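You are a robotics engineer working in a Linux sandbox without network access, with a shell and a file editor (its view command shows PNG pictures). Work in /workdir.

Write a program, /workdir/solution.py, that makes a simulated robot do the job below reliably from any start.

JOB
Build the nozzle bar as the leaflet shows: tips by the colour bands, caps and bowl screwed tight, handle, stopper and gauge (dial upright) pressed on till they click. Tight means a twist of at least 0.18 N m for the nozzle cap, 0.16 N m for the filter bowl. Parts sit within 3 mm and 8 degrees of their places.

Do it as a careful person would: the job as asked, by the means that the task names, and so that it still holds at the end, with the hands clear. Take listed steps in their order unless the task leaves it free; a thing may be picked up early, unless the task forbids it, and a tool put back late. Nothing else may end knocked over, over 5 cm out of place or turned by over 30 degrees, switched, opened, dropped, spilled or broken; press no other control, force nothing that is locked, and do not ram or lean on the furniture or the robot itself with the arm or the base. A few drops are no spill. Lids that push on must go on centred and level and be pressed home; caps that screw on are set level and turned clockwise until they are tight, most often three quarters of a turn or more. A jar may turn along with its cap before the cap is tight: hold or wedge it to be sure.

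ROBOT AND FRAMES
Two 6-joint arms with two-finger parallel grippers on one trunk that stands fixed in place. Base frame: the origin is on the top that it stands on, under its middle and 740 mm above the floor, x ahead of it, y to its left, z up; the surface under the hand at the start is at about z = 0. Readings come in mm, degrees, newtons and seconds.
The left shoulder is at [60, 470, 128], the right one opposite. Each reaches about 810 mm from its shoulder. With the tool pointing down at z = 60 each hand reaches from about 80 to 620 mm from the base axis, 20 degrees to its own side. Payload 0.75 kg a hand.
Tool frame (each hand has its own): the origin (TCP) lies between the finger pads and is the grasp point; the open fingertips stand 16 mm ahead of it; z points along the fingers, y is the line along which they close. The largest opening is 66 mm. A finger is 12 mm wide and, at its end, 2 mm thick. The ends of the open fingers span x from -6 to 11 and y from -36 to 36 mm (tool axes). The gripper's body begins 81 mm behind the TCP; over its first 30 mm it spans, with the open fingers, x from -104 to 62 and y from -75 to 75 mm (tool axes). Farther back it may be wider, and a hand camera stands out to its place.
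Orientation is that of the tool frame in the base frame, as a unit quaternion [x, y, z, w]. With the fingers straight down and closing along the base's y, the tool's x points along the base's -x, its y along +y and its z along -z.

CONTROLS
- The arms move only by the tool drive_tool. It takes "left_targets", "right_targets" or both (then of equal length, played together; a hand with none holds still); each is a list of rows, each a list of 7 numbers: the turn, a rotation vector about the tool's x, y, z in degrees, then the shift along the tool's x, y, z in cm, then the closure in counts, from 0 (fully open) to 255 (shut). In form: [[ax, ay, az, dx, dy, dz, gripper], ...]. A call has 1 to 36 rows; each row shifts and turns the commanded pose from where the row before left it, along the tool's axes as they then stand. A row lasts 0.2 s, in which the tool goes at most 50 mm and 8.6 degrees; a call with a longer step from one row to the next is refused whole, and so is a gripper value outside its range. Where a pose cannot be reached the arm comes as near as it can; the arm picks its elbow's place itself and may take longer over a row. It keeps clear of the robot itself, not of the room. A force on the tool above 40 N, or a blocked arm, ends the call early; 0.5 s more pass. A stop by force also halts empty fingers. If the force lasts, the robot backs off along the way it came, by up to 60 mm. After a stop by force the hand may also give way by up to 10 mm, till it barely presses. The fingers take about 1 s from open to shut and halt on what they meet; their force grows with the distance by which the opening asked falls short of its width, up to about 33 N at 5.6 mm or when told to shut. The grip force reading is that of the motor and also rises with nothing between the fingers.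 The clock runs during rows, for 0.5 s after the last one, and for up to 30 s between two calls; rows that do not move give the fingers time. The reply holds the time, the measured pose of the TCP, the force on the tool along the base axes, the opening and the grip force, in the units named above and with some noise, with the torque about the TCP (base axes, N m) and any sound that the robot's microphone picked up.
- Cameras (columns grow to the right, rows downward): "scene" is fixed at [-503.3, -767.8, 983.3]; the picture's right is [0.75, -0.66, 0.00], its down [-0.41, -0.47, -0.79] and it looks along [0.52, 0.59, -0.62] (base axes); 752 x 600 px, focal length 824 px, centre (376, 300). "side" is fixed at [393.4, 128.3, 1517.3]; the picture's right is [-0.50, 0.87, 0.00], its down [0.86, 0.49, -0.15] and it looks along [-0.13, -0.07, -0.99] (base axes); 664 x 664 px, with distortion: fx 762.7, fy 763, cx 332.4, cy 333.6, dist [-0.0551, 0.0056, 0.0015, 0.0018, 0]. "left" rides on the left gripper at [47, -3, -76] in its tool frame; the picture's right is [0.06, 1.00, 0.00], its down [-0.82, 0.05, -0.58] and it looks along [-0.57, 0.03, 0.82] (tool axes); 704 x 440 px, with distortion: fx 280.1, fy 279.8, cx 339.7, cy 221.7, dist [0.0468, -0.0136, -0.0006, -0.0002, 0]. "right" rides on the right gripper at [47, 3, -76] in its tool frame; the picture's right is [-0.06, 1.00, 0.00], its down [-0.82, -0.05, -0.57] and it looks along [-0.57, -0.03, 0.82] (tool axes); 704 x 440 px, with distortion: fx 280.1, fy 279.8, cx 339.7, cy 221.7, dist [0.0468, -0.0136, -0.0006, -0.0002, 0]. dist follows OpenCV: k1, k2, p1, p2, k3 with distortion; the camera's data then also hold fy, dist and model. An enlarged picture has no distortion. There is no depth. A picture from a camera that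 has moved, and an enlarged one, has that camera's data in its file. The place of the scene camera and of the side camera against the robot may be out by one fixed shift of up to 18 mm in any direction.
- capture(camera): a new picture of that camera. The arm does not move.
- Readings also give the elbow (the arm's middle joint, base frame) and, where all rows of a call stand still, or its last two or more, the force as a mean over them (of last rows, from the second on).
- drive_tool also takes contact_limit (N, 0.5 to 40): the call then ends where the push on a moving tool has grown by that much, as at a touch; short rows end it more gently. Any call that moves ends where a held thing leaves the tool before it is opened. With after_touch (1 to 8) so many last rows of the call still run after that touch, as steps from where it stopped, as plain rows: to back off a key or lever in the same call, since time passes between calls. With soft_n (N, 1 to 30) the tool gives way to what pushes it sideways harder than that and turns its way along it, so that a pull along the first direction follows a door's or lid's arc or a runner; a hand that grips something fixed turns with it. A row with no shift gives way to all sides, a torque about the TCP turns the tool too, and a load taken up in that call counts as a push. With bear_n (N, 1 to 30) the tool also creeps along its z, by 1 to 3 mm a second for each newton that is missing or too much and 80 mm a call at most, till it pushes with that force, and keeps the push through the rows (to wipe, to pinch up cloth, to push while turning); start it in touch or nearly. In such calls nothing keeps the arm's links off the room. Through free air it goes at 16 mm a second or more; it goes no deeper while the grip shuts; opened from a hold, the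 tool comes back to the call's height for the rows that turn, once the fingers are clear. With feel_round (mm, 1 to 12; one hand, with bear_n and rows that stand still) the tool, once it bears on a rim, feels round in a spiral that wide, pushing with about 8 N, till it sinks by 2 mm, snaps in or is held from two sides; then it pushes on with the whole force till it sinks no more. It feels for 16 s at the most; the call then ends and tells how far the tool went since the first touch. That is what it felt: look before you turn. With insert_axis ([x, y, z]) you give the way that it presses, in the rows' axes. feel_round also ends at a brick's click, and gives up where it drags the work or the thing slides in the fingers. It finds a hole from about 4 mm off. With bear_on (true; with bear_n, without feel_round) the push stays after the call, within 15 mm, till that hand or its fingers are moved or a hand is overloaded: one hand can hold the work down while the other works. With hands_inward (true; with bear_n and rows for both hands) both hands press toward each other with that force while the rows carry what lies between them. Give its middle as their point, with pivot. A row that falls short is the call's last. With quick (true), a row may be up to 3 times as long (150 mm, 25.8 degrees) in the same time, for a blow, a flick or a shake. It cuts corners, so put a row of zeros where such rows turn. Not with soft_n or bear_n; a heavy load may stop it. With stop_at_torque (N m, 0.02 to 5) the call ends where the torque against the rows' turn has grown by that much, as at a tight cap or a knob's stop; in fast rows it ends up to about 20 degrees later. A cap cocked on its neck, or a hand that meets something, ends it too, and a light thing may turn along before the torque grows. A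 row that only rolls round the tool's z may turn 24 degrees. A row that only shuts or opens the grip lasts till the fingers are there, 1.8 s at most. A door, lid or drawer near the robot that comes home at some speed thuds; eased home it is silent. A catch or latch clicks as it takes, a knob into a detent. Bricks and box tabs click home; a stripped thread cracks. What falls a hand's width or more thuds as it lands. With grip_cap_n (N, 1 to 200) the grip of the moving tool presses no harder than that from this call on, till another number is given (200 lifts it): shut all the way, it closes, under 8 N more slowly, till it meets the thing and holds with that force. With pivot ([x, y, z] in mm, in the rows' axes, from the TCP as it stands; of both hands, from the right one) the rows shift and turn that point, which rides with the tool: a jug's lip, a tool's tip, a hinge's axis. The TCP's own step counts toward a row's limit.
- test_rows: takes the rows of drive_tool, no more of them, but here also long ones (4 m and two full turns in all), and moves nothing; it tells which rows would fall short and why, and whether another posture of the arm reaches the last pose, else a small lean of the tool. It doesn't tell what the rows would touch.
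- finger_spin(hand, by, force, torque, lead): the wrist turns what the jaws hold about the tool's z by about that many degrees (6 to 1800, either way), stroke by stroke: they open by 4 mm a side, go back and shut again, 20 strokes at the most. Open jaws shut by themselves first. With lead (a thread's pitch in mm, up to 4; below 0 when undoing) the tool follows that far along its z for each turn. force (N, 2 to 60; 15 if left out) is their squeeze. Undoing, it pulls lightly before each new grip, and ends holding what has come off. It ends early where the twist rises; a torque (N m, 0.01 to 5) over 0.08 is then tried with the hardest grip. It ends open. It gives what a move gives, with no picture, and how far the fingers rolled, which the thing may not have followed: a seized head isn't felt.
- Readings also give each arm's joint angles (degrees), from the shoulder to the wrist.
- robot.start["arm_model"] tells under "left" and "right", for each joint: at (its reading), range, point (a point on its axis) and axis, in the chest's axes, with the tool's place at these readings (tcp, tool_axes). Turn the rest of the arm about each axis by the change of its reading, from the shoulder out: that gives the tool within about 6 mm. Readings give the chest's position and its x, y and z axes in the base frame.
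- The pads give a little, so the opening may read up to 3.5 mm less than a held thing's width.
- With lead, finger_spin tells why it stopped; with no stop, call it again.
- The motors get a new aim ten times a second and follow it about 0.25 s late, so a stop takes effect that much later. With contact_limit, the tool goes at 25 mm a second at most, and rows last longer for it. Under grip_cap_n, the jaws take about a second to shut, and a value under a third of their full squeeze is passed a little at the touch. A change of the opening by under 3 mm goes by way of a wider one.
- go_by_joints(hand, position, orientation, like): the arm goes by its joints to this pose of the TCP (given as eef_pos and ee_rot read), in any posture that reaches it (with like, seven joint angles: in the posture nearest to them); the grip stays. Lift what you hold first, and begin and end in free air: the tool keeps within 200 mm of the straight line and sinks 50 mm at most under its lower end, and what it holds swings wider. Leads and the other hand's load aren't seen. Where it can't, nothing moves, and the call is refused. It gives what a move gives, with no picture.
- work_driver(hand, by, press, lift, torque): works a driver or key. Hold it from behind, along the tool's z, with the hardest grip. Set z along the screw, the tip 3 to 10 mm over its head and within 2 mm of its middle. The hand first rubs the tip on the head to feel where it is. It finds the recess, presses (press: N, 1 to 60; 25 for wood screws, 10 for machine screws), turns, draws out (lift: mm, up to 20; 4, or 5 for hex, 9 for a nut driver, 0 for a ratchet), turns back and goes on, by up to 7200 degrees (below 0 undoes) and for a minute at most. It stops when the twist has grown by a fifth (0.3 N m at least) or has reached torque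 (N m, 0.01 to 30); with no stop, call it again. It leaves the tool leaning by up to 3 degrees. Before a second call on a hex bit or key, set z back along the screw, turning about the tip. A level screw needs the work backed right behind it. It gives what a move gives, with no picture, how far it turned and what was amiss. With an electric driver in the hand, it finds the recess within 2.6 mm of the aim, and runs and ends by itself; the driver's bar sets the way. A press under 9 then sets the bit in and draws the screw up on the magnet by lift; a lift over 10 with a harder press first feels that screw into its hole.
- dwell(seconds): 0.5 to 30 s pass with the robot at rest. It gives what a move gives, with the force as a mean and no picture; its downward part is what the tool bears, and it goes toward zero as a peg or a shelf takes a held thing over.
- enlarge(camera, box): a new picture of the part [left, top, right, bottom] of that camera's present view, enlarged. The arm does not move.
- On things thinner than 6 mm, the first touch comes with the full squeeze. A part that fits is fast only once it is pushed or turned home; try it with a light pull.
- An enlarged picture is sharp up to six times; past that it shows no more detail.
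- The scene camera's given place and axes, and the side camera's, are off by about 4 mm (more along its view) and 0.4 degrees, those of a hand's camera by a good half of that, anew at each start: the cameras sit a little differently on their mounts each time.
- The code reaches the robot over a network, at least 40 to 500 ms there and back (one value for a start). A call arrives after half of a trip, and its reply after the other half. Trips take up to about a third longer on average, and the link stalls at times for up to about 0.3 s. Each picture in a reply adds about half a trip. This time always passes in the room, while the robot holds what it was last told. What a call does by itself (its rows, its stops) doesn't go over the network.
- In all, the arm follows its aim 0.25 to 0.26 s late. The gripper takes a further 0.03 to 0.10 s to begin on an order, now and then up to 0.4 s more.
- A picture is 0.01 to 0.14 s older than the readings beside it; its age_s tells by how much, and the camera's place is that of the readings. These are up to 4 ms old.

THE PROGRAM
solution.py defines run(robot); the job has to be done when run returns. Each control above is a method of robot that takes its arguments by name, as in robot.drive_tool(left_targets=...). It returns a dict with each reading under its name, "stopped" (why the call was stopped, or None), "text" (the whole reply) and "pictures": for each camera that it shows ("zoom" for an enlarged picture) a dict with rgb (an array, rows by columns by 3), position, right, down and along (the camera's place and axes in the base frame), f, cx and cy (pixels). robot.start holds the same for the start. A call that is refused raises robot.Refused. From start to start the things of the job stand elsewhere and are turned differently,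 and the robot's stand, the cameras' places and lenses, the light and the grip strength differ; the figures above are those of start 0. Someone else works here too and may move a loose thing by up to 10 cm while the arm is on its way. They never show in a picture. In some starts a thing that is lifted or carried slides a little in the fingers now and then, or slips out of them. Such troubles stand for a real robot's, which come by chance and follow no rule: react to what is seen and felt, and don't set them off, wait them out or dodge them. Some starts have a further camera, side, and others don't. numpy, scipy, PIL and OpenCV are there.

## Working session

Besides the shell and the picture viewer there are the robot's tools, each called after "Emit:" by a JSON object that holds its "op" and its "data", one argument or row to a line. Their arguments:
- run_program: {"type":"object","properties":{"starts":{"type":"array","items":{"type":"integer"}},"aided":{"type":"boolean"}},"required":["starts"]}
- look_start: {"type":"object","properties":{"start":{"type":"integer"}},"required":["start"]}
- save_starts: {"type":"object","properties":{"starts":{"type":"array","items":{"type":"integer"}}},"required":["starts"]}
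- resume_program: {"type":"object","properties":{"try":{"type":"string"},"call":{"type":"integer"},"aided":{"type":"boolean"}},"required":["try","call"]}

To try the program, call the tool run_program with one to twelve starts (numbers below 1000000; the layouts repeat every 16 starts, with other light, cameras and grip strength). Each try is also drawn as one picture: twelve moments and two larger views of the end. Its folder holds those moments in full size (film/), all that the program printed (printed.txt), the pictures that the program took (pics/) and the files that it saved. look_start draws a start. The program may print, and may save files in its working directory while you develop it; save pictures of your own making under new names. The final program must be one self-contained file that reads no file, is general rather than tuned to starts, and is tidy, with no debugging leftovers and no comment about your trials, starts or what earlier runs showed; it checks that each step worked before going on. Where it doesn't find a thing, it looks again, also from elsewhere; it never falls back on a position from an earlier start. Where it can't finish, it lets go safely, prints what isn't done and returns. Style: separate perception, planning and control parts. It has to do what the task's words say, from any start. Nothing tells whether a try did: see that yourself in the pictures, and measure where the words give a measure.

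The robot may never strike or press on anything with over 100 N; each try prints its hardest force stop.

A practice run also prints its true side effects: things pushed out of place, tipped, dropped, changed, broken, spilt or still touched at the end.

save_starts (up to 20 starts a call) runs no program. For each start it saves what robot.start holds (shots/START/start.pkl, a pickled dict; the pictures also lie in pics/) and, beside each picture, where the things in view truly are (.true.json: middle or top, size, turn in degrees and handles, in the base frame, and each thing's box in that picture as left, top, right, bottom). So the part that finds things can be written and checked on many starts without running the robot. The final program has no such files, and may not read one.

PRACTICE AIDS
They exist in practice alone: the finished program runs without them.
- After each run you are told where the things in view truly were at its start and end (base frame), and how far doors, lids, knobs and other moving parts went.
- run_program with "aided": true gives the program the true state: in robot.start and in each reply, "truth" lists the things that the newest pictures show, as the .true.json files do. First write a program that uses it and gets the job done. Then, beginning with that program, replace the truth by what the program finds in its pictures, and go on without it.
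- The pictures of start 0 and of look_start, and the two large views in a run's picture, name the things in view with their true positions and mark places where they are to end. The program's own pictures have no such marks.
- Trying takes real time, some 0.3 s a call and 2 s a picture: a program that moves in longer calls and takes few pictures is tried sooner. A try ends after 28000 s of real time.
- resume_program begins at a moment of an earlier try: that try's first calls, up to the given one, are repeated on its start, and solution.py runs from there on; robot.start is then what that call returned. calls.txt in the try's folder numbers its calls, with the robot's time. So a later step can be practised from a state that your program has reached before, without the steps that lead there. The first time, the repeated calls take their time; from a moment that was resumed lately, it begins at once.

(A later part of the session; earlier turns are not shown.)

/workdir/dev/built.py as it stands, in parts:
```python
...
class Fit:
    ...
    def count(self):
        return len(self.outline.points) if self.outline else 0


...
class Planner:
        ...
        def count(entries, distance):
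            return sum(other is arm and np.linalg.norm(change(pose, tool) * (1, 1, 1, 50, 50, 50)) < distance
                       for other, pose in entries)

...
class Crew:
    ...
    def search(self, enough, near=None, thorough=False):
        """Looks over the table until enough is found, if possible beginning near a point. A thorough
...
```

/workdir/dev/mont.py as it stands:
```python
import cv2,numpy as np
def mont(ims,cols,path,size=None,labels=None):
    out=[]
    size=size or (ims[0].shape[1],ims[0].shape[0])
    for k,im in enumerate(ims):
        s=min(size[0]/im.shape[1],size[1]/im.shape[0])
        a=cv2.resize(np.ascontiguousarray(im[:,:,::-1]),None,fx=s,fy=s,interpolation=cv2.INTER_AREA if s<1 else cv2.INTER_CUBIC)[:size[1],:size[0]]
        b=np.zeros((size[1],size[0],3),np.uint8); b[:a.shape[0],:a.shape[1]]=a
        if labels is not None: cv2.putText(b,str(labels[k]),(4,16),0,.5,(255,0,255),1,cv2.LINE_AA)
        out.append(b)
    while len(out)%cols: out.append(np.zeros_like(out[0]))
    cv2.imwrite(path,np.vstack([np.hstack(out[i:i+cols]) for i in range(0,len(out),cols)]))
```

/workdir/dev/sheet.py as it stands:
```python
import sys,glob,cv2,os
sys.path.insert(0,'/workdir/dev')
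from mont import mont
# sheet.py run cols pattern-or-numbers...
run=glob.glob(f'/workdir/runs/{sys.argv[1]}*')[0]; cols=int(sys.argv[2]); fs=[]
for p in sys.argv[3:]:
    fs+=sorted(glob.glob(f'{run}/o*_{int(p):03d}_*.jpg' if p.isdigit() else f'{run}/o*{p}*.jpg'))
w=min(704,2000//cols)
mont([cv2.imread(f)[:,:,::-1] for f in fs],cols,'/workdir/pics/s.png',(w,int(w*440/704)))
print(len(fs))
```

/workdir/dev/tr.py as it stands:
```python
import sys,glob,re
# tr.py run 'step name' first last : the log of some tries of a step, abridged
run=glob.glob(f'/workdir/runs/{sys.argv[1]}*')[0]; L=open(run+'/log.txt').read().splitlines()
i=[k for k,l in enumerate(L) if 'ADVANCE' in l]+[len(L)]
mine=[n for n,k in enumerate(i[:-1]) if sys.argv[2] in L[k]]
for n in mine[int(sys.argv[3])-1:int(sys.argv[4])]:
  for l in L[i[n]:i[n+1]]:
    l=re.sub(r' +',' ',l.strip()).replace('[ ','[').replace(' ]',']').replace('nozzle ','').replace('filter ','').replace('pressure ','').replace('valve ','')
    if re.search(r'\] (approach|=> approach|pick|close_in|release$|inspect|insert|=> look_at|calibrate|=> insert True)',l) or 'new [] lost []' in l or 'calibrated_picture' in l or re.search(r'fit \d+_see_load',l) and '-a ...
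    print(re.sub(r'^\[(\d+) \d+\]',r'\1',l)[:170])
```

Emit:
{"op": "run_program", "data": {
  "starts": [68,72,74,66]
}}

```text
start 68: the program ran to its end; ended at 502 s after 340 calls; force stops 0; side effects: none; picture: runs/031_start68/film.png
truly, at the start (base frame, mm): strainer middle [474.0, 166.0, 16.0], turned -166.0 degrees; strainer middle [614.0, 296.0, 16.0], turned 82.0 degrees; strainer middle [261.0, -349.0, 16.0], turned 150.0 degrees; strainer middle [478.0, -76.0, 16.0], turned -13.0 degrees; blue nozzle tip middle [359.0, 208.0, 13.0], turned 39.0 degrees; blue nozzle tip middle [260.0, -119.0, 13.0], turned -90.0 degrees; yellow nozzle tip middle [295.0, 155.0, 25.0], turned -90.0 degrees; yellow nozzle tip middle [342.0, -56.0, 13.0], turned -120.0 degrees; filter screen middle [493.0, -1.0, 29.0], turned 146.0 degrees; nozzle cap middle [122.0, 343.0, 12.0], turned 128.0 degrees; nozzle cap middle [273.0, 413.0, 12.0], turned -21.0 degrees; nozzle cap middle [271.0, -246.0, 12.0], turned -83.0 degrees; nozzle cap middle [369.0, -334.0, 12.0], turned -173.0 degrees; filter bowl middle [498.0, 403.0, 30.0], turned -94.0 degrees; valve handle middle [456.0, -292.0, 8.0], turned 96.0 degrees; pressure gauge middle [181.0, 46.0, 20.0], turned -27.0 degrees
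truly, at the end (base frame, mm): strainer middle [420.0, 150.0, 70.0], turned -142.0 degrees; strainer middle [614.0, 296.0, 16.0], turned 82.0 degrees; strainer middle [420.0, -61.0, 70.0], turned 119.0 degrees; strainer middle [478.0, -76.0, 16.0], turned -13.0 degrees; blue nozzle tip middle [420.0, 150.0, 93.0], turned 71.0 degrees; blue nozzle tip middle [420.0, -60.0, 93.0], turned -89.0 degrees; yellow nozzle tip middle [295.0, 155.0, 25.0], turned -90.0 degrees; yellow nozzle tip middle [342.0, -56.0, 13.0], turned -120.0 degrees; filter screen middle [420.0, 289.0, 85.0], turned -170.0 degrees; nozzle cap middle [122.0, 343.0, 12.0], turned 128.0 degrees; nozzle cap middle [420.0, 150.0, 86.0], turned -17.0 degrees; nozzle cap middle [420.0, -60.0, 86.0], turned -127.0 degrees; nozzle cap middle [369.0, -334.0, 12.0], turned -173.0 degrees; filter bowl middle [420.0, 290.0, 94.0], turned -98.0 degrees; valve handle middle [420.0, 215.0, 72.0], turned -90.0 degrees; pressure gauge middle [181.0, 46.0, 20.0], turned -27.0 degrees
07:23:40 real 449 cpu 56 {'drive_tool': '239 297s sim 502', 'enlarge': '80 70s sim 0', 'capture': '21 20s sim 0'} The nozzle bar is built.

start 72: the program ran to its end; ended at 650 s after 365 calls; force stops 0; side effects: none; picture: runs/031_start72/film.png
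truly, at the start (base frame, mm): strainer middle [120.0, 57.0, 16.0], turned -167.0 degrees; strainer middle [409.0, -101.0, 16.0], turned -76.0 degrees; strainer middle [214.0, 5.0, 16.0], turned -14.0 degrees; strainer middle [206.0, -388.0, 16.0], turned 107.0 degrees; blue nozzle tip middle [172.0, 201.0, 13.0], turned -22.0 degrees; blue nozzle tip middle [169.0, -145.0, 13.0], turned 101.0 degrees; yellow nozzle tip middle [293.0, 158.0, 13.0], turned -11.0 degrees; yellow nozzle tip middle [311.0, -91.0, 13.0], turned -59.0 degrees; filter screen middle [448.0, 292.0, 29.0], turned -90.0 degrees; nozzle cap middle [336.0, 295.0, 12.0], turned 9.0 degrees; nozzle cap middle [231.0, 395.0, 12.0], turned -179.0 degrees; nozzle cap middle [478.0, -343.0, 12.0], turned 6.0 degrees; nozzle cap middle [326.0, -282.0, 12.0], turned 117.0 degrees; filter bowl middle [615.0, 320.0, 30.0], turned -54.0 degrees; valve handle middle [389.0, -403.0, 8.0], turned -105.0 degrees; pressure gauge middle [443.0, 59.0, 20.0], turned 45.0 degrees
truly, at the end (base frame, mm): strainer middle [120.0, 57.0, 16.0], turned -167.0 degrees; strainer middle [370.0, -111.0, 70.0], turned -52.0 degrees; strainer middle [369.0, 100.0, 70.0], turned 33.0 degrees; strainer middle [206.0, -388.0, 16.0], turned 107.0 degrees; blue nozzle tip middle [369.0, 101.0, 93.0], turned 47.0 degrees; blue nozzle tip middle [369.0, -111.0, 93.0], turned 47.0 degrees; yellow nozzle tip middle [293.0, 158.0, 13.0], turned -11.0 degrees; yellow nozzle tip middle [311.0, -91.0, 13.0], turned -59.0 degrees; filter screen middle [369.0, 240.0, 85.0], turned -86.0 degrees; nozzle cap middle [370.0, 100.0, 86.0], turned 19.0 degrees; nozzle cap middle [231.0, 395.0, 12.0], turned -179.0 degrees; nozzle cap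 middle [478.0, -343.0, 12.0], turned 6.0 degrees; nozzle cap middle [370.0, -110.0, 86.0], turned 81.0 degrees; filter bowl middle [370.0, 240.0, 94.0], turned -77.0 degrees; valve handle middle [370.0, 165.0, 72.0], turned -90.0 degrees; pressure gauge middle [443.0, 59.0, 20.0], turned 45.0 degrees
07:23:41 real 540 cpu 60 {'drive_tool': '261 368s sim 649', 'enlarge': '81 83s sim 0', 'capture': '22 25s sim 0', 'test_rows': '1 1s sim 0'} The nozzle bar is built.

start 74: the program ran to its end; ended at 533 s after 385 calls; force stops 0; side effects: none; picture: runs/031_start74/film.png
truly, at the start (base frame, mm): strainer middle [379.0, 235.0, 16.0], turned 56.0 degrees; strainer middle [349.0, 297.0, 16.0], turned 100.0 degrees; strainer middle [194.0, -27.0, 16.0], turned 84.0 degrees; strainer middle [205.0, 107.0, 16.0], turned -120.0 degrees; blue nozzle tip middle [238.0, 241.0, 13.0], turned -111.0 degrees; blue nozzle tip middle [363.0, -60.0, 13.0], turned -56.0 degrees; yellow nozzle tip middle [361.0, 194.0, 13.0], turned 81.0 degrees; yellow nozzle tip middle [327.0, -9.0, 13.0], turned 109.0 degrees; filter screen middle [445.0, 400.0, 29.0], turned -146.0 degrees; nozzle cap middle [273.0, 399.0, 12.0], turned 6.0 degrees; nozzle cap middle [387.0, 465.0, 12.0], turned 57.0 degrees; nozzle cap middle [210.0, -219.0, 12.0], turned -21.0 degrees; nozzle cap middle [340.0, -321.0, 12.0], turned 165.0 degrees; filter bowl middle [453.0, 548.0, 30.0], turned -122.0 degrees; valve handle middle [382.0, -393.0, 8.0], turned -150.0 degrees; pressure gauge middle [460.0, 100.0, 20.0], turned 35.0 degrees
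truly, at the end (base frame, mm): strainer middle [419.0, 200.0, 70.0], turned 60.0 degrees; strainer middle [349.0, 297.0, 16.0], turned 100.0 degrees; strainer middle [194.0, -27.0, 16.0], turned 84.0 degrees; strainer middle [420.0, -11.0, 70.0], turned -166.0 degrees; blue nozzle tip middle [419.0, 200.0, 93.0], turned -81.0 degrees; blue nozzle tip middle [420.0, -11.0, 93.0], turned -55.0 degrees; yellow nozzle tip middle [361.0, 194.0, 13.0], turned 81.0 degrees; yellow nozzle tip middle [327.0, -9.0, 13.0], turned 109.0 degrees; filter screen middle [421.0, 339.0, 85.0], turned -155.0 degrees; nozzle cap middle [420.0, 200.0, 86.0], turned 6.0 degrees; nozzle cap middle [387.0, 465.0, 12.0], turned 57.0 degrees; nozzle cap middle [210.0, -219.0, 12.0], turned -21.0 degrees; nozzle cap middle [420.0, -10.0, 86.0], turned -172.0 degrees; filter bowl middle [420.0, 340.0, 94.0], turned -154.0 degrees; valve handle middle [420.0, 265.0, 72.0], turned -90.0 degrees; pressure gauge middle [460.0, 100.0, 20.0], turned 35.0 degrees
07:23:35 real 488 cpu 62 {'drive_tool': '272 313s sim 533', 'enlarge': '88 81s sim 0', 'capture': '25 26s sim 0'} The nozzle bar is built.

start 66: the program ran to its end; ended at 535 s after 377 calls; force stops 0; side effects: none; picture: runs/031_start66/film.png
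truly, at the start (base frame, mm): strainer middle [127.0, 296.0, 16.0], turned -30.0 degrees; strainer middle [513.0, 374.0, 16.0], turned 2.0 degrees; strainer middle [214.0, 88.0, 16.0], turned 142.0 degrees; strainer middle [357.0, -131.0, 16.0], turned -150.0 degrees; blue nozzle tip middle [357.0, 135.0, 13.0], turned 48.0 degrees; blue nozzle tip middle [208.0, -208.0, 13.0], turned -91.0 degrees; yellow nozzle tip middle [251.0, 44.0, 13.0], turned -132.0 degrees; yellow nozzle tip middle [217.0, -142.0, 13.0], turned -96.0 degrees; filter screen middle [350.0, -1.0, 29.0], turned -43.0 degrees; nozzle cap middle [189.0, 255.0, 12.0], turned -101.0 degrees; nozzle cap middle [328.0, 399.0, 12.0], turned 133.0 degrees; nozzle cap middle [217.0, -258.0, 12.0], turned 2.0 degrees; nozzle cap middle [140.0, -325.0, 12.0], turned -43.0 degrees; filter bowl middle [374.0, 294.0, 30.0], turned 72.0 degrees; valve handle middle [504.0, -331.0, 8.0], turned -148.0 degrees; pressure gauge middle [295.0, -45.0, 26.0], turned -90.0 degrees
truly, at the end (base frame, mm): strainer middle [127.0, 296.0, 16.0], turned -30.0 degrees; strainer middle [513.0, 374.0, 16.0], turned 2.0 degrees; strainer middle [420.0, 49.0, 70.0], turned 20.0 degrees; strainer middle [419.0, -161.0, 70.0], turned 166.0 degrees; blue nozzle tip middle [420.0, 49.0, 93.0], turned 92.0 degrees; blue nozzle tip middle [419.0, -161.0, 93.0], turned -141.0 degrees; yellow nozzle tip middle [251.0, 44.0, 13.0], turned -132.0 degrees; yellow nozzle tip middle [217.0, -142.0, 13.0], turned -96.0 degrees; filter screen middle [419.0, 190.0, 85.0], turned 7.0 degrees; nozzle cap middle [189.0, 255.0, 12.0], turned -101.0 degrees; nozzle cap middle [420.0, 50.0, 86.0], turned 143.0 degrees; nozzle cap middle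 [420.0, -160.0, 86.0], turned -39.0 degrees; nozzle cap middle [140.0, -325.0, 12.0], turned -43.0 degrees; filter bowl middle [420.0, 190.0, 94.0], turned 65.0 degrees; valve handle middle [420.0, 115.0, 72.0], turned -91.0 degrees; pressure gauge middle [295.0, -45.0, 26.0], turned -90.0 degrees
07:23:41 real 500 cpu 63 {'drive_tool': '267 333s sim 535', 'enlarge': '87 74s sim 0', 'capture': '23 22s sim 0'} The nozzle bar is built.
```

```bash
cd /workdir/dev; ls ../runs | tail -5; python3 t_ins.py 31; cat > t_fine.py <<'EOF'
import sys,glob,re
run=glob.glob(f'/workdir/runs/{sys.argv[1]}*')[0]; on=False
for l in open(run+'/log.txt'):
    if 'ADVANCE' in l: on=bool(re.search(sys.argv[2],l))
    if on and re.search('FOLLOW|SIGHT|feel_in|=> insert|ADVANCE.*try 1|first touch',l):
        l=re.sub(r' +',' ',l.strip()).replace('[ ','[').replace(' ]',']')
        if '-a' not in sys.argv: l=re.sub(r'want.*asked','asked',l)
        print(re.sub(r'^\[(\d+) \d+\]',r'\1',l).replace('FOLLOW ',''))
EOF
python3 t_fine.py 031_start72 'cap' -a
```

```text
030_start79
031_start66
031_start68
031_start72
031_start74
031_start66 [148 cap True  [ 2.2 0.1 22.3] t175.7 y165.3  ['[ 0.3 -0.2 1.2]'] ['[-1.7, 2.6, -4.6]', '95.9']
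031_start72 [198 cap True  [ 1.4 -0. 21.7] t178.0 y-144.3  ['[ 0.4 -0.4 0.4]'] ['[0.4, -2.0, -4.5]', '95.0']
031_start74 [96 tip False  [-0.3 -0.2 31.3] t176.9 y153.9  ['[ 0.4 -0.1 0.8]'] []
031_start74 [300 bowl True  [-0. 0.3 50.4] t179.7 y-139.1  ['[-0. 0.2 -0.4]'] ['[-1.6, 1.6, -6.1]', '113.1']
{'strainer': [8, 0, 0, 0], 'tip': [9, 0, 1, 0], 'cap': [8, 2, 0, 0], 'screen': [4, 0, 0, 0], 'bowl': [4, 1, 0, 0], 'handle': [4, 0, 0, 0]}
151 ==== ADVANCE nozzle cap 1 try 1
164 SIGHT foot [-0.2 0.6 121.6] axis [0.1 -0.8]
165 settle want [-0.17 -0.06 2.53 0.39 -3.19 0.42] got [0. 0.22 2.44 0.21 -3.09 0.79] trail [0.24 0.62 -0.4 -0.15 0.09 0.12] asked [0.2 -0.6 -12.6] err [-0.6 -0.4 -1.9] foot [-0.6 -0.4 107.1] F [0.3 -1.4 1.8]
166 trim want [0. 0. 0. -0.2 -0. -0.11] got [-0.06 0.03 0.13 -0.04 -0.35 -0.07] trail [-0.24 0.62 0.4 0.15 -0.09 0.12] asked [0.6 0.4 0.] err [0.3 -0.6 -1.] foot [0.3 -0.6 106.2] F [0.2 0.4 0.3]
167 trim want [0. -0.34 0. -0.03 0.2 -0.13] got [-0.04 -0.07 -0.01 -0.05 0.31 -0.02] trail [-0.18 0.59 0.27 -0.15 0.09 -0.12] asked [-0.3 0.6 2.8] err [0. 0.6 -2.2] foot [0. 0.6 106.8] F [2. -2.8 -1.1]
168 trim want [0. 0. 0. 0.11 -0.12 -0.16] got [-0.02 -0.08 0.03 0.17 -0.28 -0.02] trail [-0.14 -0.62 0.28 -0.13 -0.01 -0.12] asked [-0. -0.6 -0.] err [0.3 -0.4 0.5] foot [0.3 -0.4 107.3] F [1.6 -3.5 -0.1]
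169 SIGHT foot [0.4 -0.3 107.7] axis [-0. -0.]
170 lower want [-0. 0.42 1.41 -0.02 -1.83 0.1] got [-0.01 0.11 1.32 -0.06 -1.8 0.] trail [-0.12 -0.54 0.24 0.09 0.07 -0.12] asked [0.1 -0. -10.7] err [0.5 -0.3 3.1] foot [0.9 -0.6 100.1] F [-0.6 -0.7 1.3]
171 SIGHT foot [0.9 -0.8 99.6] axis [-0.1 0.2]
172 settle want [0.02 0.22 0.97 -0.01 -0.97 0.1] got [-0.03 0.05 1.34 -0.05 -1.32 -0.01] trail [-0.11 0.62 0.4 -0.12 -0.09 0.12] asked [-0.9 0.7 -6.8] err [0.2 0.6 -0.5] foot [0.2 0.7 92.3] F [0.4 -0.1 0.1]
173 trim want [0. 0. 0. 0.15 -0.1 0.04] got [0.01 0.12 0.01 0.04 0.1 0.] trail [-0.06 0.62 0.03 -0.08 0.09 0.12] asked [-0.2 -0.6 -0.] err [-0.3 0.9 -1.1] foot [-0.3 0.9 91.2] F [-0.6 2. 1.]
174 trim want [0. 0. 0. 0.09 -0.23 0.06] got [-0.01 0.22 -0.05 0.27 0.02 0.02] trail [-0.07 0.5 0.02 0.15 -0.09 0.12] asked [0.3 -0.9 0.] err [-1. 0.3 -1.7] foot [-1. 0.3 89.6] F [-1.3 2.4 0.2]
175 trim want [0. -0.37 0. -0.16 -0.16 0.02] got [-0.01 -0.02 0.02 -0.2 -0.24 0.19] trail [-0.06 0.28 0.07 -0.02 -0.09 0.12] asked [1. -0.3 3.2] err [0.1 0.2 -3.1] foot [0.1 0.2 89.7] F [1.1 -1.4 -1.4]
176 trim want [0. -0.37 0. 0.05 0.05 -0.18] got [-0.01 -0.26 -0.02 0.1 0.06 -0.08] trail [-0.06 -0.62 0.05 -0.11 -0.01 -0.05] asked [-0.1 -0.2 3.1] err [-0.1 -0.1 -0.8] foot [-0.1 -0. 92.] F [0.6 -2.7 -1.1]
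177 SIGHT foot [-0.2 -0.1 92.1] axis [0. 0.4]
178 lower want [-0.01 0.55 1.34 -0.03 -1.88 0.1] got [-0.04 0.08 1.39 0.02 -2.01 -0.01] trail [-0.05 -0.62 0.06 0.11 0.08 -0.12] asked [0.1 -0.1 -11.3] err [0.4 -0.4 3.7] foot [0.2 -0.5 84.5] F [-0.5 -1.3 0.3]
179 SIGHT foot [0.3 -0.6 84.1] axis [-0.3 0.9]
180 trim want [0. 0. 0. -0.03 0.17 -0.17] got [0. 0.12 0.28 0.01 -0.23 0.01] trail [-0.02 0.62 0.34 -0.15 0.04 0.12] asked [-0.3 0.6 -0.] err [-0.1 -0.1 -2.4] foot [-0.1 -0.1 81.6] F [0.4 -0.8 1.8]
181 lower want [-0.01 0.52 1.06 -0.03 -1.58 0.08] got [-0.02 0.59 0.75 -0.04 -1.26 -0.01] trail [-0.02 0.5 0.06 -0.15 0.09 -0.12] asked [0.1 -0. -9.6] err [0.4 -0.1 1.] foot [0.2 -0.2 73.] F [0.3 -1. 5.6]
182 SIGHT foot [0.4 0. 73.4] axis [0.2 0.4]
182 => insert True
185 ==== ADVANCE nozzle cap 4 try 1
200 SIGHT foot [-0.2 1.8 120.] axis [0.4 0.2]
201 settle want [-0.08 -0.3 2.6 -0.18 -2.76 0.36] got [-0.18 -0.04 2.24 -0.12 -2.38 0.45] trail [0.24 0.62 -0.4 -0.15 0.09 0.12] asked [0.2 -1.8 -11.] err [0.5 -0.3 -0.3] foot [0.5 -0.3 108.7] F [2.6 3. 0.6]
202 trim want [0. 0. 0. 0.16 0.03 -0.24] got [-0.01 -0.24 0.38 0.19 -0.15 0.03] trail [-0.24 -0.62 0.4 -0.15 -0.09 0.12] asked [-0.5 0.3 -0.] err [-0.7 -0.8 -0.] foot [-0.7 -0.8 108.7] F [2.6 3.2 0.5]
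203 trim want [0. 0. 0. -0.01 -0.27 -0.28] got [0.01 -0.01 0. 0. 0.01 -0.1] trail [-0.23 -0.38 0.02 0.12 0.09 -0.12] asked [0.7 0.8 0.] err [-0.8 -0.8 0.1] foot [-0.8 -0.8 108.8] F [1.8 2.2 -0.6]
204 trim want [0. 0. 0. -0.03 -0.28 -0.16] got [-0.08 -0.06 0.09 -0.02 -0.69 -0.41] trail [-0.24 -0.37 0.02 0.1 -0.09 -0.12] asked [0.8 0.8 0.] err [1.2 0.5 -0.] foot [1.2 0.5 108.7] F [1.8 3.2 -0.1]
205 trim want [0. 0. 0. 0.17 0.3 0.13] got [0. -0.05 0.04 0.23 0.52 -0.02] trail [-0.15 -0.32 -0.07 -0.15 0.09 0.12] asked [-1.2 -0.5 -0.] err [-0.9 -0.6 0.2] foot [-0.9 -0.6 108.9] F [-0.2 -0.6 -1.2]
206 trim want [0. 0. 0. -0.07 -0.27 0.15] got [-0.01 -0.02 0.01 -0.08 -0.41 0.] trail [-0.16 -0.27 -0.11 0.09 -0.09 0.12] asked [0.9 0.6 0.] err [0.4 0.3 0.1] foot [0.4 0.3 109.] F [2.9 2.7 0.2]
207 SIGHT foot [0.5 0.1 109.1] axis [0.2 -0.4]
208 lower want [-0. 0.46 1.62 -0. -2.08 0.01] got [-0.04 0.1 1.93 0. -2.12 -0.06] trail [-0.14 -0.25 -0.13 -0.14 0.05 0.12] asked [0.1 0. -12.1] err [-0.6 -1.1 1.4] foot [-0.1 -1. 98.4] F [0.5 0. 0.7]
209 SIGHT foot [-0.1 -0.8 98.2] axis [0.3 -0.4]
210 trim want [0. 0.66 0. 0.11 -0.27 0.14] got [-0.08 0.51 0.12 0.27 -0.3 0.1] trail [-0.14 0.62 0.4 -0.14 -0.09 0.12] asked [0.1 0.8 -5.4] err [-0.2 -0.3 0.6] foot [-0.2 -0.3 93.4] F [0.8 0.6 1.6]
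211 SIGHT foot [-0.3 -0.2 93.5] axis [0.6 -0.4]
212 lower want [-0.01 0.6 1.53 -0. -2.12 -0.] got [-0.03 0.79 1.5 0.03 -2.08 0.] trail [-0.07 0.62 0.28 -0.01 -0.06 0.12] asked [0.1 0. -12.7] err [-0. -0.2 -1.4] foot [-0.3 -0.3 79.4] F [0. 0.1 0.8]
213 SIGHT foot [-0.5 -0.5 79.1] axis [0.7 -0.1]
214 trim want [0. -0.35 0. -0.01 -0.11 -0.07] got [0.03 -0.32 0.11 -0.22 -0.11 -0.01] trail [-0.07 0.63 0.4 -0.01 -0.09 0.12] asked [0.5 0.5 2.9] err [0.1 -0.8 -0.8] foot [0. -0.8 81.2] F [2.5 2.8 -0.8]
215 trim want [0. 0. 0. 0.15 -0.16 -0.02] got [-0.02 -0. -0.01 0.23 0.11 -0.03] trail [-0.1 -0.62 0.29 0.15 -0.09 -0.12] asked [-0. 0.8 0.] err [-0.7 -0.7 0.1] foot [-0.7 -0.7 81.3] F [0.9 0.6 -0.5]
216 trim want [0. 0. 0. -0.03 -0.26 -0.02] got [0. -0.05 0.02 -0.11 -0.23 0.05] trail [-0.07 -0.62 0.3 0.07 -0.09 -0.11] asked [0.7 0.7 0.] err [0.1 -0.3 0.3] foot [0.1 -0.3 81.6] F [1.5 2.9 -1.2]
217 lower want [-0. 0.51 1.07 -0. -1.58 0.] got [0.01 0.06 0.69 -0.2 -1.61 -0.05] trail [-0.07 -0.57 0.28 -0.07 -0.09 -0.12] asked [0.1 0. -9.6] err [2.1 1.5 5.6] foot [2.3 1.2 77.6] F [1.8 -0.2 10.6]
218 lower want [0.01 -0.6 -1.4 0. 1.99 -0.01] got [-0.03 -0.08 -1.01 0.29 1.83 -0.01] trail [-0.09 0.62 0.4 0.13 -0.06 -0.07] asked [-0.1 -0.1 12.] err [-1.7 -0.8 -6.3] foot [0.5 0.4 83.3] F [0.6 -0.4 -1.5]
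219 SIGHT foot [0.4 0.6 83.8] axis [1.8 -0.4]
220 trim want [0. 0. 0. -0.03 0.18 -0.04] got [-0.01 -0.14 -0.11 -0.15 0.11 -0.06] trail [-0.05 -0.62 -0.4 -0.15 0.09 -0.07] asked [-0.4 -0.6 -0.] err [1. 0.4 1.7] foot [1. 0.4 85.5] F [0.9 1.1 -1.3]
221 trim want [0. 0.42 0. 0.15 0.16 -0.] got [-0.01 -0.02 0.04 0.28 -0.08 0.01] trail [-0.04 -0.48 -0.29 -0.03 0.09 -0.1] asked [-1. -0.4 -3.5] err [0.4 1.1 3.4] foot [0.4 1.1 85.4] F [0.2 -0.2 0.9]
222 trim want [0. 0.41 0. -0.11 0.19 -0.04] got [-0. 0.74 -0.01 -0.03 0.36 -0.35] trail [-0.03 0.62 -0.34 0.01 0.09 -0.12] asked [-0.4 -1.1 -3.4] err [-0.8 -0.5 -2.6] foot [-0.8 -0.6 79.4] F [-2.4 -2.5 -0.2]
223 settle want [0.79 -1.3 1.61 -1.83 -2.09 1.58] got [0.82 -0.99 1.68 -2.02 -1.91 1.5] trail [-0.02 0.3 -0.33 -0.15 -0.09 0.12] asked [0.8 0.5 2.6] err [-0.4 -1.3 -2.9] foot [-0.5 -1.3 79.2] F [3. 3.1 -0.8]
224 trim want [0. -0.35 0. 0.12 -0.25 0.12] got [0.02 -0.26 0.02 0.09 -0.05 -0.01] trail [0.24 -0.62 0.4 -0.15 -0.09 0.12] asked [0.4 1.3 2.9] err [-0.6 -0.7 -0.8] foot [-0.6 -0.7 81.2] F [1.7 1.6 -1.]
225 trim want [0. 0. 0. -0.01 -0.25 0.16] got [0.02 -0.04 -0.02 0.1 -0.24 0.04] trail [0.22 -0.62 0.38 0.15 -0.09 0.12] asked [0.6 0.7 0.] err [-0.4 0.4 0.4] foot [-0.4 0.4 81.6] F [1.3 2. 0.2]
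226 lower want [-0. 0.52 1.06 -0.02 -1.58 0.05] got [0. 0.21 0.39 0.23 -1.11 -0.01] trail [0.21 -0.58 0.39 0.04 -0.09 0.12] asked [0.1 0. -9.6] err [0.6 2.1 6.] foot [0.3 2.5 78.] F [0.7 -0.6 9.4]
227 SAID drive_tool: the right tool went since the first touch: [0.4, -2.0, -4.5]
227 feel_in F [-1.1 -4.7 0.6] z 95.0 open 30.0
228 lower want [-0. 0.07 0.14 -0. -0.22 0.01] got [0.04 0.07 -0.11 -0.1 0.11 0.02] trail [0. 0. 0. 0. 0. 0.] asked [0. 0. -1.3] err [0.1 -0. 1.3] foot [0.9 0.2 73.3] F [0.2 -2.9 5.3]
229 SIGHT foot [0.5 0.2 73.5] axis [0.4 0.1]
229 => insert True
```

```bash
cd /workdir/dev; python3 t_fine.py 031_start74 'tip 1' | head -40; cat > t_drift.py <<'EOF'
import sys,glob,re,numpy as np
E=[];N=[];S=[]
for run in sorted(glob.glob(f'/workdir/runs/{sys.argv[1]}*')):
    for l in open(run+'/log.txt'):
        m=re.search(r'FOLLOW (\w+).*asked \[(.*?)\] err \[(.*?)\] foot \[(.*?)\] F \[(.*?)\]',l)
        if m:
            a,e,f,F=(np.array(m.group(k).split(),float) for k in (2,3,4,5))
            if m.group(1) in('lower','sink') and a[2]<-6: E.append((np.hypot(*e[:2]),e[2],F[2],np.hypot(*f[:2])))
            N.append(m.group(1))
E=np.array(E); free=E[:,2]<4
print(len(E),'free',free.sum(),'lateral err q',np.quantile(E[free,0],[.5,.8,.95,1]).round(2),'foot off',np.quantile(E[free,3],[.5,.8,.95,1]).round(2),'z err',np.quantile(E[free,1],[0,.1,.5,.9,1]).round(1)); print({k:N.count(k) for k in set(N)})
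EOF
python3 t_drift.py 031
```

```text
83 ==== ADVANCE blue tip 1 try 1
98 SIGHT foot [-0.5 -0.4 104.4] axis [1.3 -0.2]
99 settle asked [0.7 0.4 -14.4] err [0.2 -0.6 -1.1] foot [0.2 -0.6 88.9] F [3. -2.1 -0.6]
100 trim asked [-0.2 0.6 0.] err [-0.6 -0.1 -0.6] foot [-0.6 -0.1 88.3] F [3.6 -3.3 -0.3]
101 trim asked [0.6 0.1 0.] err [-0.8 -0. 0.1] foot [-0.8 -0. 88.3] F [1.9 -1.7 -0.8]
102 trim asked [0.8 0. 0.] err [-0.7 -0.2 0.1] foot [-0.7 -0.2 88.5] F [1.5 -1.4 -0.4]
103 trim asked [0.7 0.2 0.] err [1.3 0.2 -0.] foot [1.3 0.2 88.4] F [1.9 -1.9 -0.3]
104 trim asked [-1.3 -0.2 -0.] err [0.4 0.2 0.2] foot [0.3 0.2 88.6] F [2.7 -0.9 -0.4]
105 SIGHT foot [0.6 -0. 88.6] axis [-0. 0.2]
106 trim asked [-0.7 0. -0.] err [-0.1 0.5 -0.4] foot [-0.1 0.5 88.2] F [3.7 -2.7 -0.5]
107 trim asked [0.1 -0.5 -0.] err [-0.1 0.5 -0.1] foot [-0.1 0.5 88.1] F [1.5 -1.6 -0.6]
108 lower asked [0.1 -0. -10.1] err [-1.1 0.5 6.2] foot [-1.1 0.9 84.2] F [-0.9 0.3 12.3]
109 lower asked [-0.1 0. 14.] err [-2.3 0.5 -6.4] foot [-3.5 1.5 91.9] F [-0.5 0. -1.2]
110 SIGHT foot [-3.7 1.6 92.] axis [0.8 0.1]
111 settle asked [3.7 -1.6 -2.] err [0.9 1.6 0.8] foot [0.9 1.6 90.8] F [-2.2 2.1 -0.6]
112 trim asked [-0.9 -1.6 -0.] err [1.9 0. -0.1] foot [2. 0. 90.7] F [-0.7 1.2 1.3]
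113 trim asked [-1.9 -0. -0.] err [0. -1.2 0.1] foot [0. -1.3 90.8] F [-1. 1.2 0.6]
114 trim asked [-0. 1.3 0.] err [-1.7 -0. -0.3] foot [-1.7 -0. 90.5] F [-3.4 1.6 -0.2]
115 trim asked [1.7 0. 0.] err [0.5 0.4 -0.1] foot [0.5 0.4 90.4] F [-1.5 1. 0.1]
116 trim asked [-0.5 -0.4 -0.] err [-0.4 0.3 -0.9] foot [-0.4 0.3 89.5] F [-2.5 2.5 -0.4]
117 SIGHT foot [-0.4 0.1 89.2] axis [0.6 -0.4]
118 lower asked [0.1 -0. -11.2] err [1.5 -2.2 0.8] foot [1.1 -2.1 78.8] F [0.5 0.2 1.3]
119 SIGHT foot [4.1 -2.4 77.] axis [-3.8 0.7]
120 lower asked [-0.2 0. 23.] err [-1.7 1.6 -5.1] foot [2.4 -0.7 94.9] F [0.4 -0.2 -2.3]
120 => insert False
122 SIGHT foot [-0.8 -1.2 106.5] axis [1.5 -0.1]
123 settle asked [1. 1.2 -16.5] err [1.3 -0. -0.5] foot [1.3 -0. 89.4] F [3.2 -2.6 0.8]
124 trim asked [-1.3 0. 0.] err [-1.8 -0.4 -0.1] foot [-1.8 -0.4 89.4] F [1.3 -2.3 -0.7]
125 trim asked [1.8 0.4 -0.] err [-1.3 -0.6 -0.] foot [-1.3 -0.6 89.3] F [3. -1.8 -0.2]
126 trim asked [1.3 0.6 -0.] err [0.7 -0.1 -0.4] foot [0.7 -0.1 88.8] F [4. -2.3 -0.1]
127 trim asked [-0.7 0.1 0.] err [-0.4 0.1 0.2] foot [-0.4 0.1 89.1] F [3.3 -0.3 -0.7]
128 SIGHT foot [-2. 0.3 90.7] axis [2.3 -0.3]
129 settle asked [2. -0.3 -0.7] err [-0.5 2. -0.2] foot [-0.5 2. 89.8] F [3.5 -2.8 0.6]
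130 trim asked [0.5 -2. -0.] err [0.1 0.4 -0.2] foot [0.1 0.4 89.6] F [3.6 -1.9 -0.2]
131 SIGHT foot [-0.2 0.3 89.3] axis [0.4 0.1]
132 lower asked [0.1 -0. -11.3] err [-1. -0.5 2.2] foot [-1.2 -0.1 80.2] F [0.6 -0.6 1.2]
133 SIGHT foot [-1.1 0. 80.3] axis [0.2 0.3]
133 => insert True
79 free 47 lateral err q [0.95 1.67 2.43 2.66] foot off [0.99 1.45 2.3  2.8 ] z err [-2.1 -0.9  1.1  3.1  4.5]
{'lower': 95, 'trim': 299, 'settle': 49}
```

```bash
cd /workdir/dev; python3 tr.py 030_start76 stopper 4 8 | cut -c1-150; grep -n "stopper@" ../runs/030_start76/log.txt | head -3 | cut -c1-400; python3 sheet.py 030_start76 3 432 433 439 443 444 446
```

```text
804 ==== ADVANCE stopper try 4
804 choose_grasp None (1.1s)
805 move left [440.6 15.5 131.4] t165.0 y1.0 None
808 examine 449 stopper@[449.7 -8.2 -0.4] t0.7 y-0.0 moved [-0.7 0.5 -0.2]
808 choose_grasp None (1.0s)
808 shove stopper@[449.7 -8.2 -0.4] t0.7 y-0.0
808 shove None (1.8s)
stopper: the stopper can't be gripped where it lay
808 recover stopper
809 look_at (450.53, -8.63, 19.50) 150
810 move right [417.4 -53.2 159.9] t165.0 y-119.7 None
812 ==== ADVANCE stopper try 5
812 choose_grasp None (1.0s)
812 move right [429.9 -22.3 131.6] t165.0 y91.0 None
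815 examine 454 stopper@[449.8 -8.9 -0.1] t0.0 y-0.0 moved [-0. -0.7 0.3]
815 choose_grasp G(right lean6 w19 o34 c8.7)
815 move right [441.7 -7.5 80.6] t174.0 y-9.6 None
819 stock 456 0.5s 4 new ['gauge@[366.6 19.4 4.] t45.2 y179.9'] lost []
820 examine 457 stopper@[450. -8.2 -0.3] t0.3 y-0.0 moved [0.3 0.6 -0.3]
820 choose_grasp G(right lean6 w19 o34 c7.5)
823 fit 458_pinpoint score 0.28 n 128 chg [-0.1 -0. -0.2 0. 0.1 -0.]
824 settle miss [-1.3 -4.4 -12.3] F [2. 3.4 14.9]
825 reach_down False miss [-2.2 -4.2 -27.4] F [0. 2.3 29.6]
stopper: the fingers haven't got the stopper as they should
825 recover stopper
827 look_at (449.81, -8.12, 19.50) 150
827 move right [440.2 -46.9 165.1] t165.0 y-30.3 None
828 SAID drive_tool: stops so far: 1, the hardest at 40 N
828 SAID drive_tool: stopped in row 4 (right hand): the force on the tool passed its limit at 40 N (the readings are from after the stop); the command
828 ==== ADVANCE stopper try 6
828 choose_grasp G(right lean6 w19 o34 c13.5) (2.2s)
828 move right [442.1 -6.8 80.3] t174.0 y-9.6 None
829 SAID drive_tool: stops so far: 1, the hardest at 40 N
830 SAID drive_tool: stops so far: 1, the hardest at 40 N
832 examine 461 stopper@[449.9 -8.5 -0.4] t0.4 y0.0 moved [-0. -0.3 -0.]
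832 choose_grasp G(right lean6 w19 o34 c14.9) (2.2s)
833 SAID drive_tool: stops so far: 1, the hardest at 40 N
834 SAID drive_tool: stops so far: 1, the hardest at 40 N
835 fit 462_pinpoint score 0.28 n 125 chg [0.5 0.1 0. -0.1 0.1 0.1]
836 SAID drive_tool: stops so far: 2, the hardest at 40 N
836 SAID drive_tool: stopped in row 6 (right hand): the force on the tool passed its limit at 40 N (the readings are from after the stop); the command
stopper: stopped in row 6 (right hand): the force on the tool passed its limit at 40 N (the readings are from after the stop); the commanded pose is n
836 recover stopper
837 SAID drive_tool: stops so far: 2, the hardest at 40 N
838 SAID drive_tool: stops so far: 2, the hardest at 40 N
838 look_at (450.07, -8.24, 19.50) 150
838 move right [442.6 -38.4 167.3] t165.0 y-1.0 None
839 SAID drive_tool: stops so far: 2, the hardest at 40 N
840 SAID drive_tool: stops so far: 2, the hardest at 40 N
841 stock 464 0.9s 3 new [] lost ['gauge@[366.6 19.4 4.] t45.2 y179.9']
841 ==== ADVANCE stopper try 7
841 choose_grasp G(right lean6 w19 o34 c14.9) (2.2s)
841 move right [441.9 -9.6 80.3] t174.0 y5.3 None
842 SAID drive_tool: stops so far: 2, the hardest at 40 N
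843 SAID drive_tool: stops so far: 2, the hardest at 40 N
844 stock 466 0.6s 4 new ['gauge@[366.5 -2.5 3.5] t44.7 y-179.9'] lost []
845 examine 467 stopper@[450.3 -8.1 -0.2] t0.4 y-0.0 moved [0.4 0.5 0.2]
845 choose_grasp G(right lean6 w19 o34 c13.5) (2.2s)
846 SAID drive_tool: stops so far: 2, the hardest at 40 N
847 SAID drive_tool: stops so far: 2, the hardest at 40 N
848 fit 468_pinpoint score 0.31 n 141 chg [0. -0.3 -0.1 0.1 -0. -0.]
849 SAID drive_tool: stops so far: 2, the hardest at 40 N
849 settle miss [8.5 -7.3 -16.2] F [-8.2 1.6 18.3]
850 SAID drive_tool: stops so far: 3, the hardest at 48 N
850 SAID drive_tool: stopped in row 7 (right hand): the force on the tool passed its limit at 48 N (the readings are from after the stop); the command
851 SAID drive_tool: stops so far: 3, the hardest at 48 N
851 reach_down False miss [10.9 -9.3 -36.3] F [-12.1 -7.5 31.6]
stopper: the fingers haven't got the stopper as they should
851 recover stopper
852 SAID drive_tool: stops so far: 3, the hardest at 48 N
853 SAID drive_tool: stops so far: 3, the hardest at 48 N
853 look_at (450.02, -8.58, 19.50) 150
853 move right [440.3 -47.3 165.1] t165.0 y-30.3 None
854 SAID drive_tool: stops so far: 3, the hardest at 48 N
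855 SAID drive_tool: stops so far: 3, the hardest at 48 N
856 stock 470 1.0s 5 new ['stopper@[171.5 58.8 10.7] t90.3 y112.9'] lost []
856 ==== ADVANCE stopper try 8
856 choose_grasp G(right lean6 w19 o34 c19.5) (2.2s)
856 move right [442.5 -6.4 80.5] t174.0 y-9.6 None
857 SAID drive_tool: stops so far: 3, the hardest at 48 N
858 SAID drive_tool: stops so far: 3, the hardest at 48 N
860 examine 473 stopper@[450.2 -8.3 -0.2] t0.3 y0.0 moved [-0.1 -0.3 -0.]
860 choose_grasp G(right lean6 w19 o34 c19.2) (2.3s)
861 SAID drive_tool: stops so far: 3, the hardest at 48 N
862 SAID drive_tool: stops so far: 3, the hardest at 48 N
863 fit 474_pinpoint score 0.26 n 131 chg [0. 0.1 0.1 -0. 0.1 0.]
864 SAID drive_tool: stops so far: 3, the hardest at 48 N
865 SAID drive_tool: stops so far: 3, the hardest at 48 N
866 SAID drive_tool: stops so far: 3, the hardest at 48 N
866 settle miss [-5.4 -0.7 -5.5] F [20. 23.1 13.9]
867 SAID drive_tool: stops so far: 4, the hardest at 48 N
867 SAID drive_tool: stopped in row 6 (right hand): the force on the tool passed its limit at 44 N (the readings are from after the stop); the command
868 SAID drive_tool: stops so far: 4, the hardest at 48 N
868 reach_down False miss [-6.9 -1.3 -19.9] F [1.2 0. 12.1]
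stopper: the fingers haven't got the stopper as they should
868 recover stopper
869 SAID drive_tool: stops so far: 4, the hardest at 48 N
870 SAID drive_tool: stops so far: 4, the hardest at 48 N
870 look_at (450.44, -8.06, 19.50) 150
870 move right [440.8 -46.8 165.1] t165.0 y-30.3 None
871 SAID drive_tool: stops so far: 5, the hardest at 48 N
871 SAID drive_tool: stopped in row 3 (right hand): the force on the tool passed its limit at 40 N (the readings are from after the stop); the command
51:[25 56]  stock 033 1.9s 8 new ['pressure gauge@[219.6  28.5   0.2] t0.0 y-0.0', 'strainer@[358.5 128.4  -0.2] t0.2 y-0.0', 'strainer@[456.5 165.2  -0.1] t0.0 y0.0', 'red tip@[300.2 109.7  12.1] t0.1 y0.0', 'valve handle@[ 465.9 -302.7   -0.4] t0.1 y107.5', 'stopper@[457.  -13.3  -0.2] t0.1 y0.0', 'yellow tip@[300.3 150.1  12.2] t0.1 y0.0', 'yellow tip@[216.2 -61.9   0.5] t0.0 y0.0'] lost []
1131:[771 1385] pick stopper@[456.4 -14.4  -0.1] t0.1 y0.0 stopper
1132:[771 1385]  approach stopper@[456.4 -14.4  -0.1] t0.1 y0.0 function
6
```

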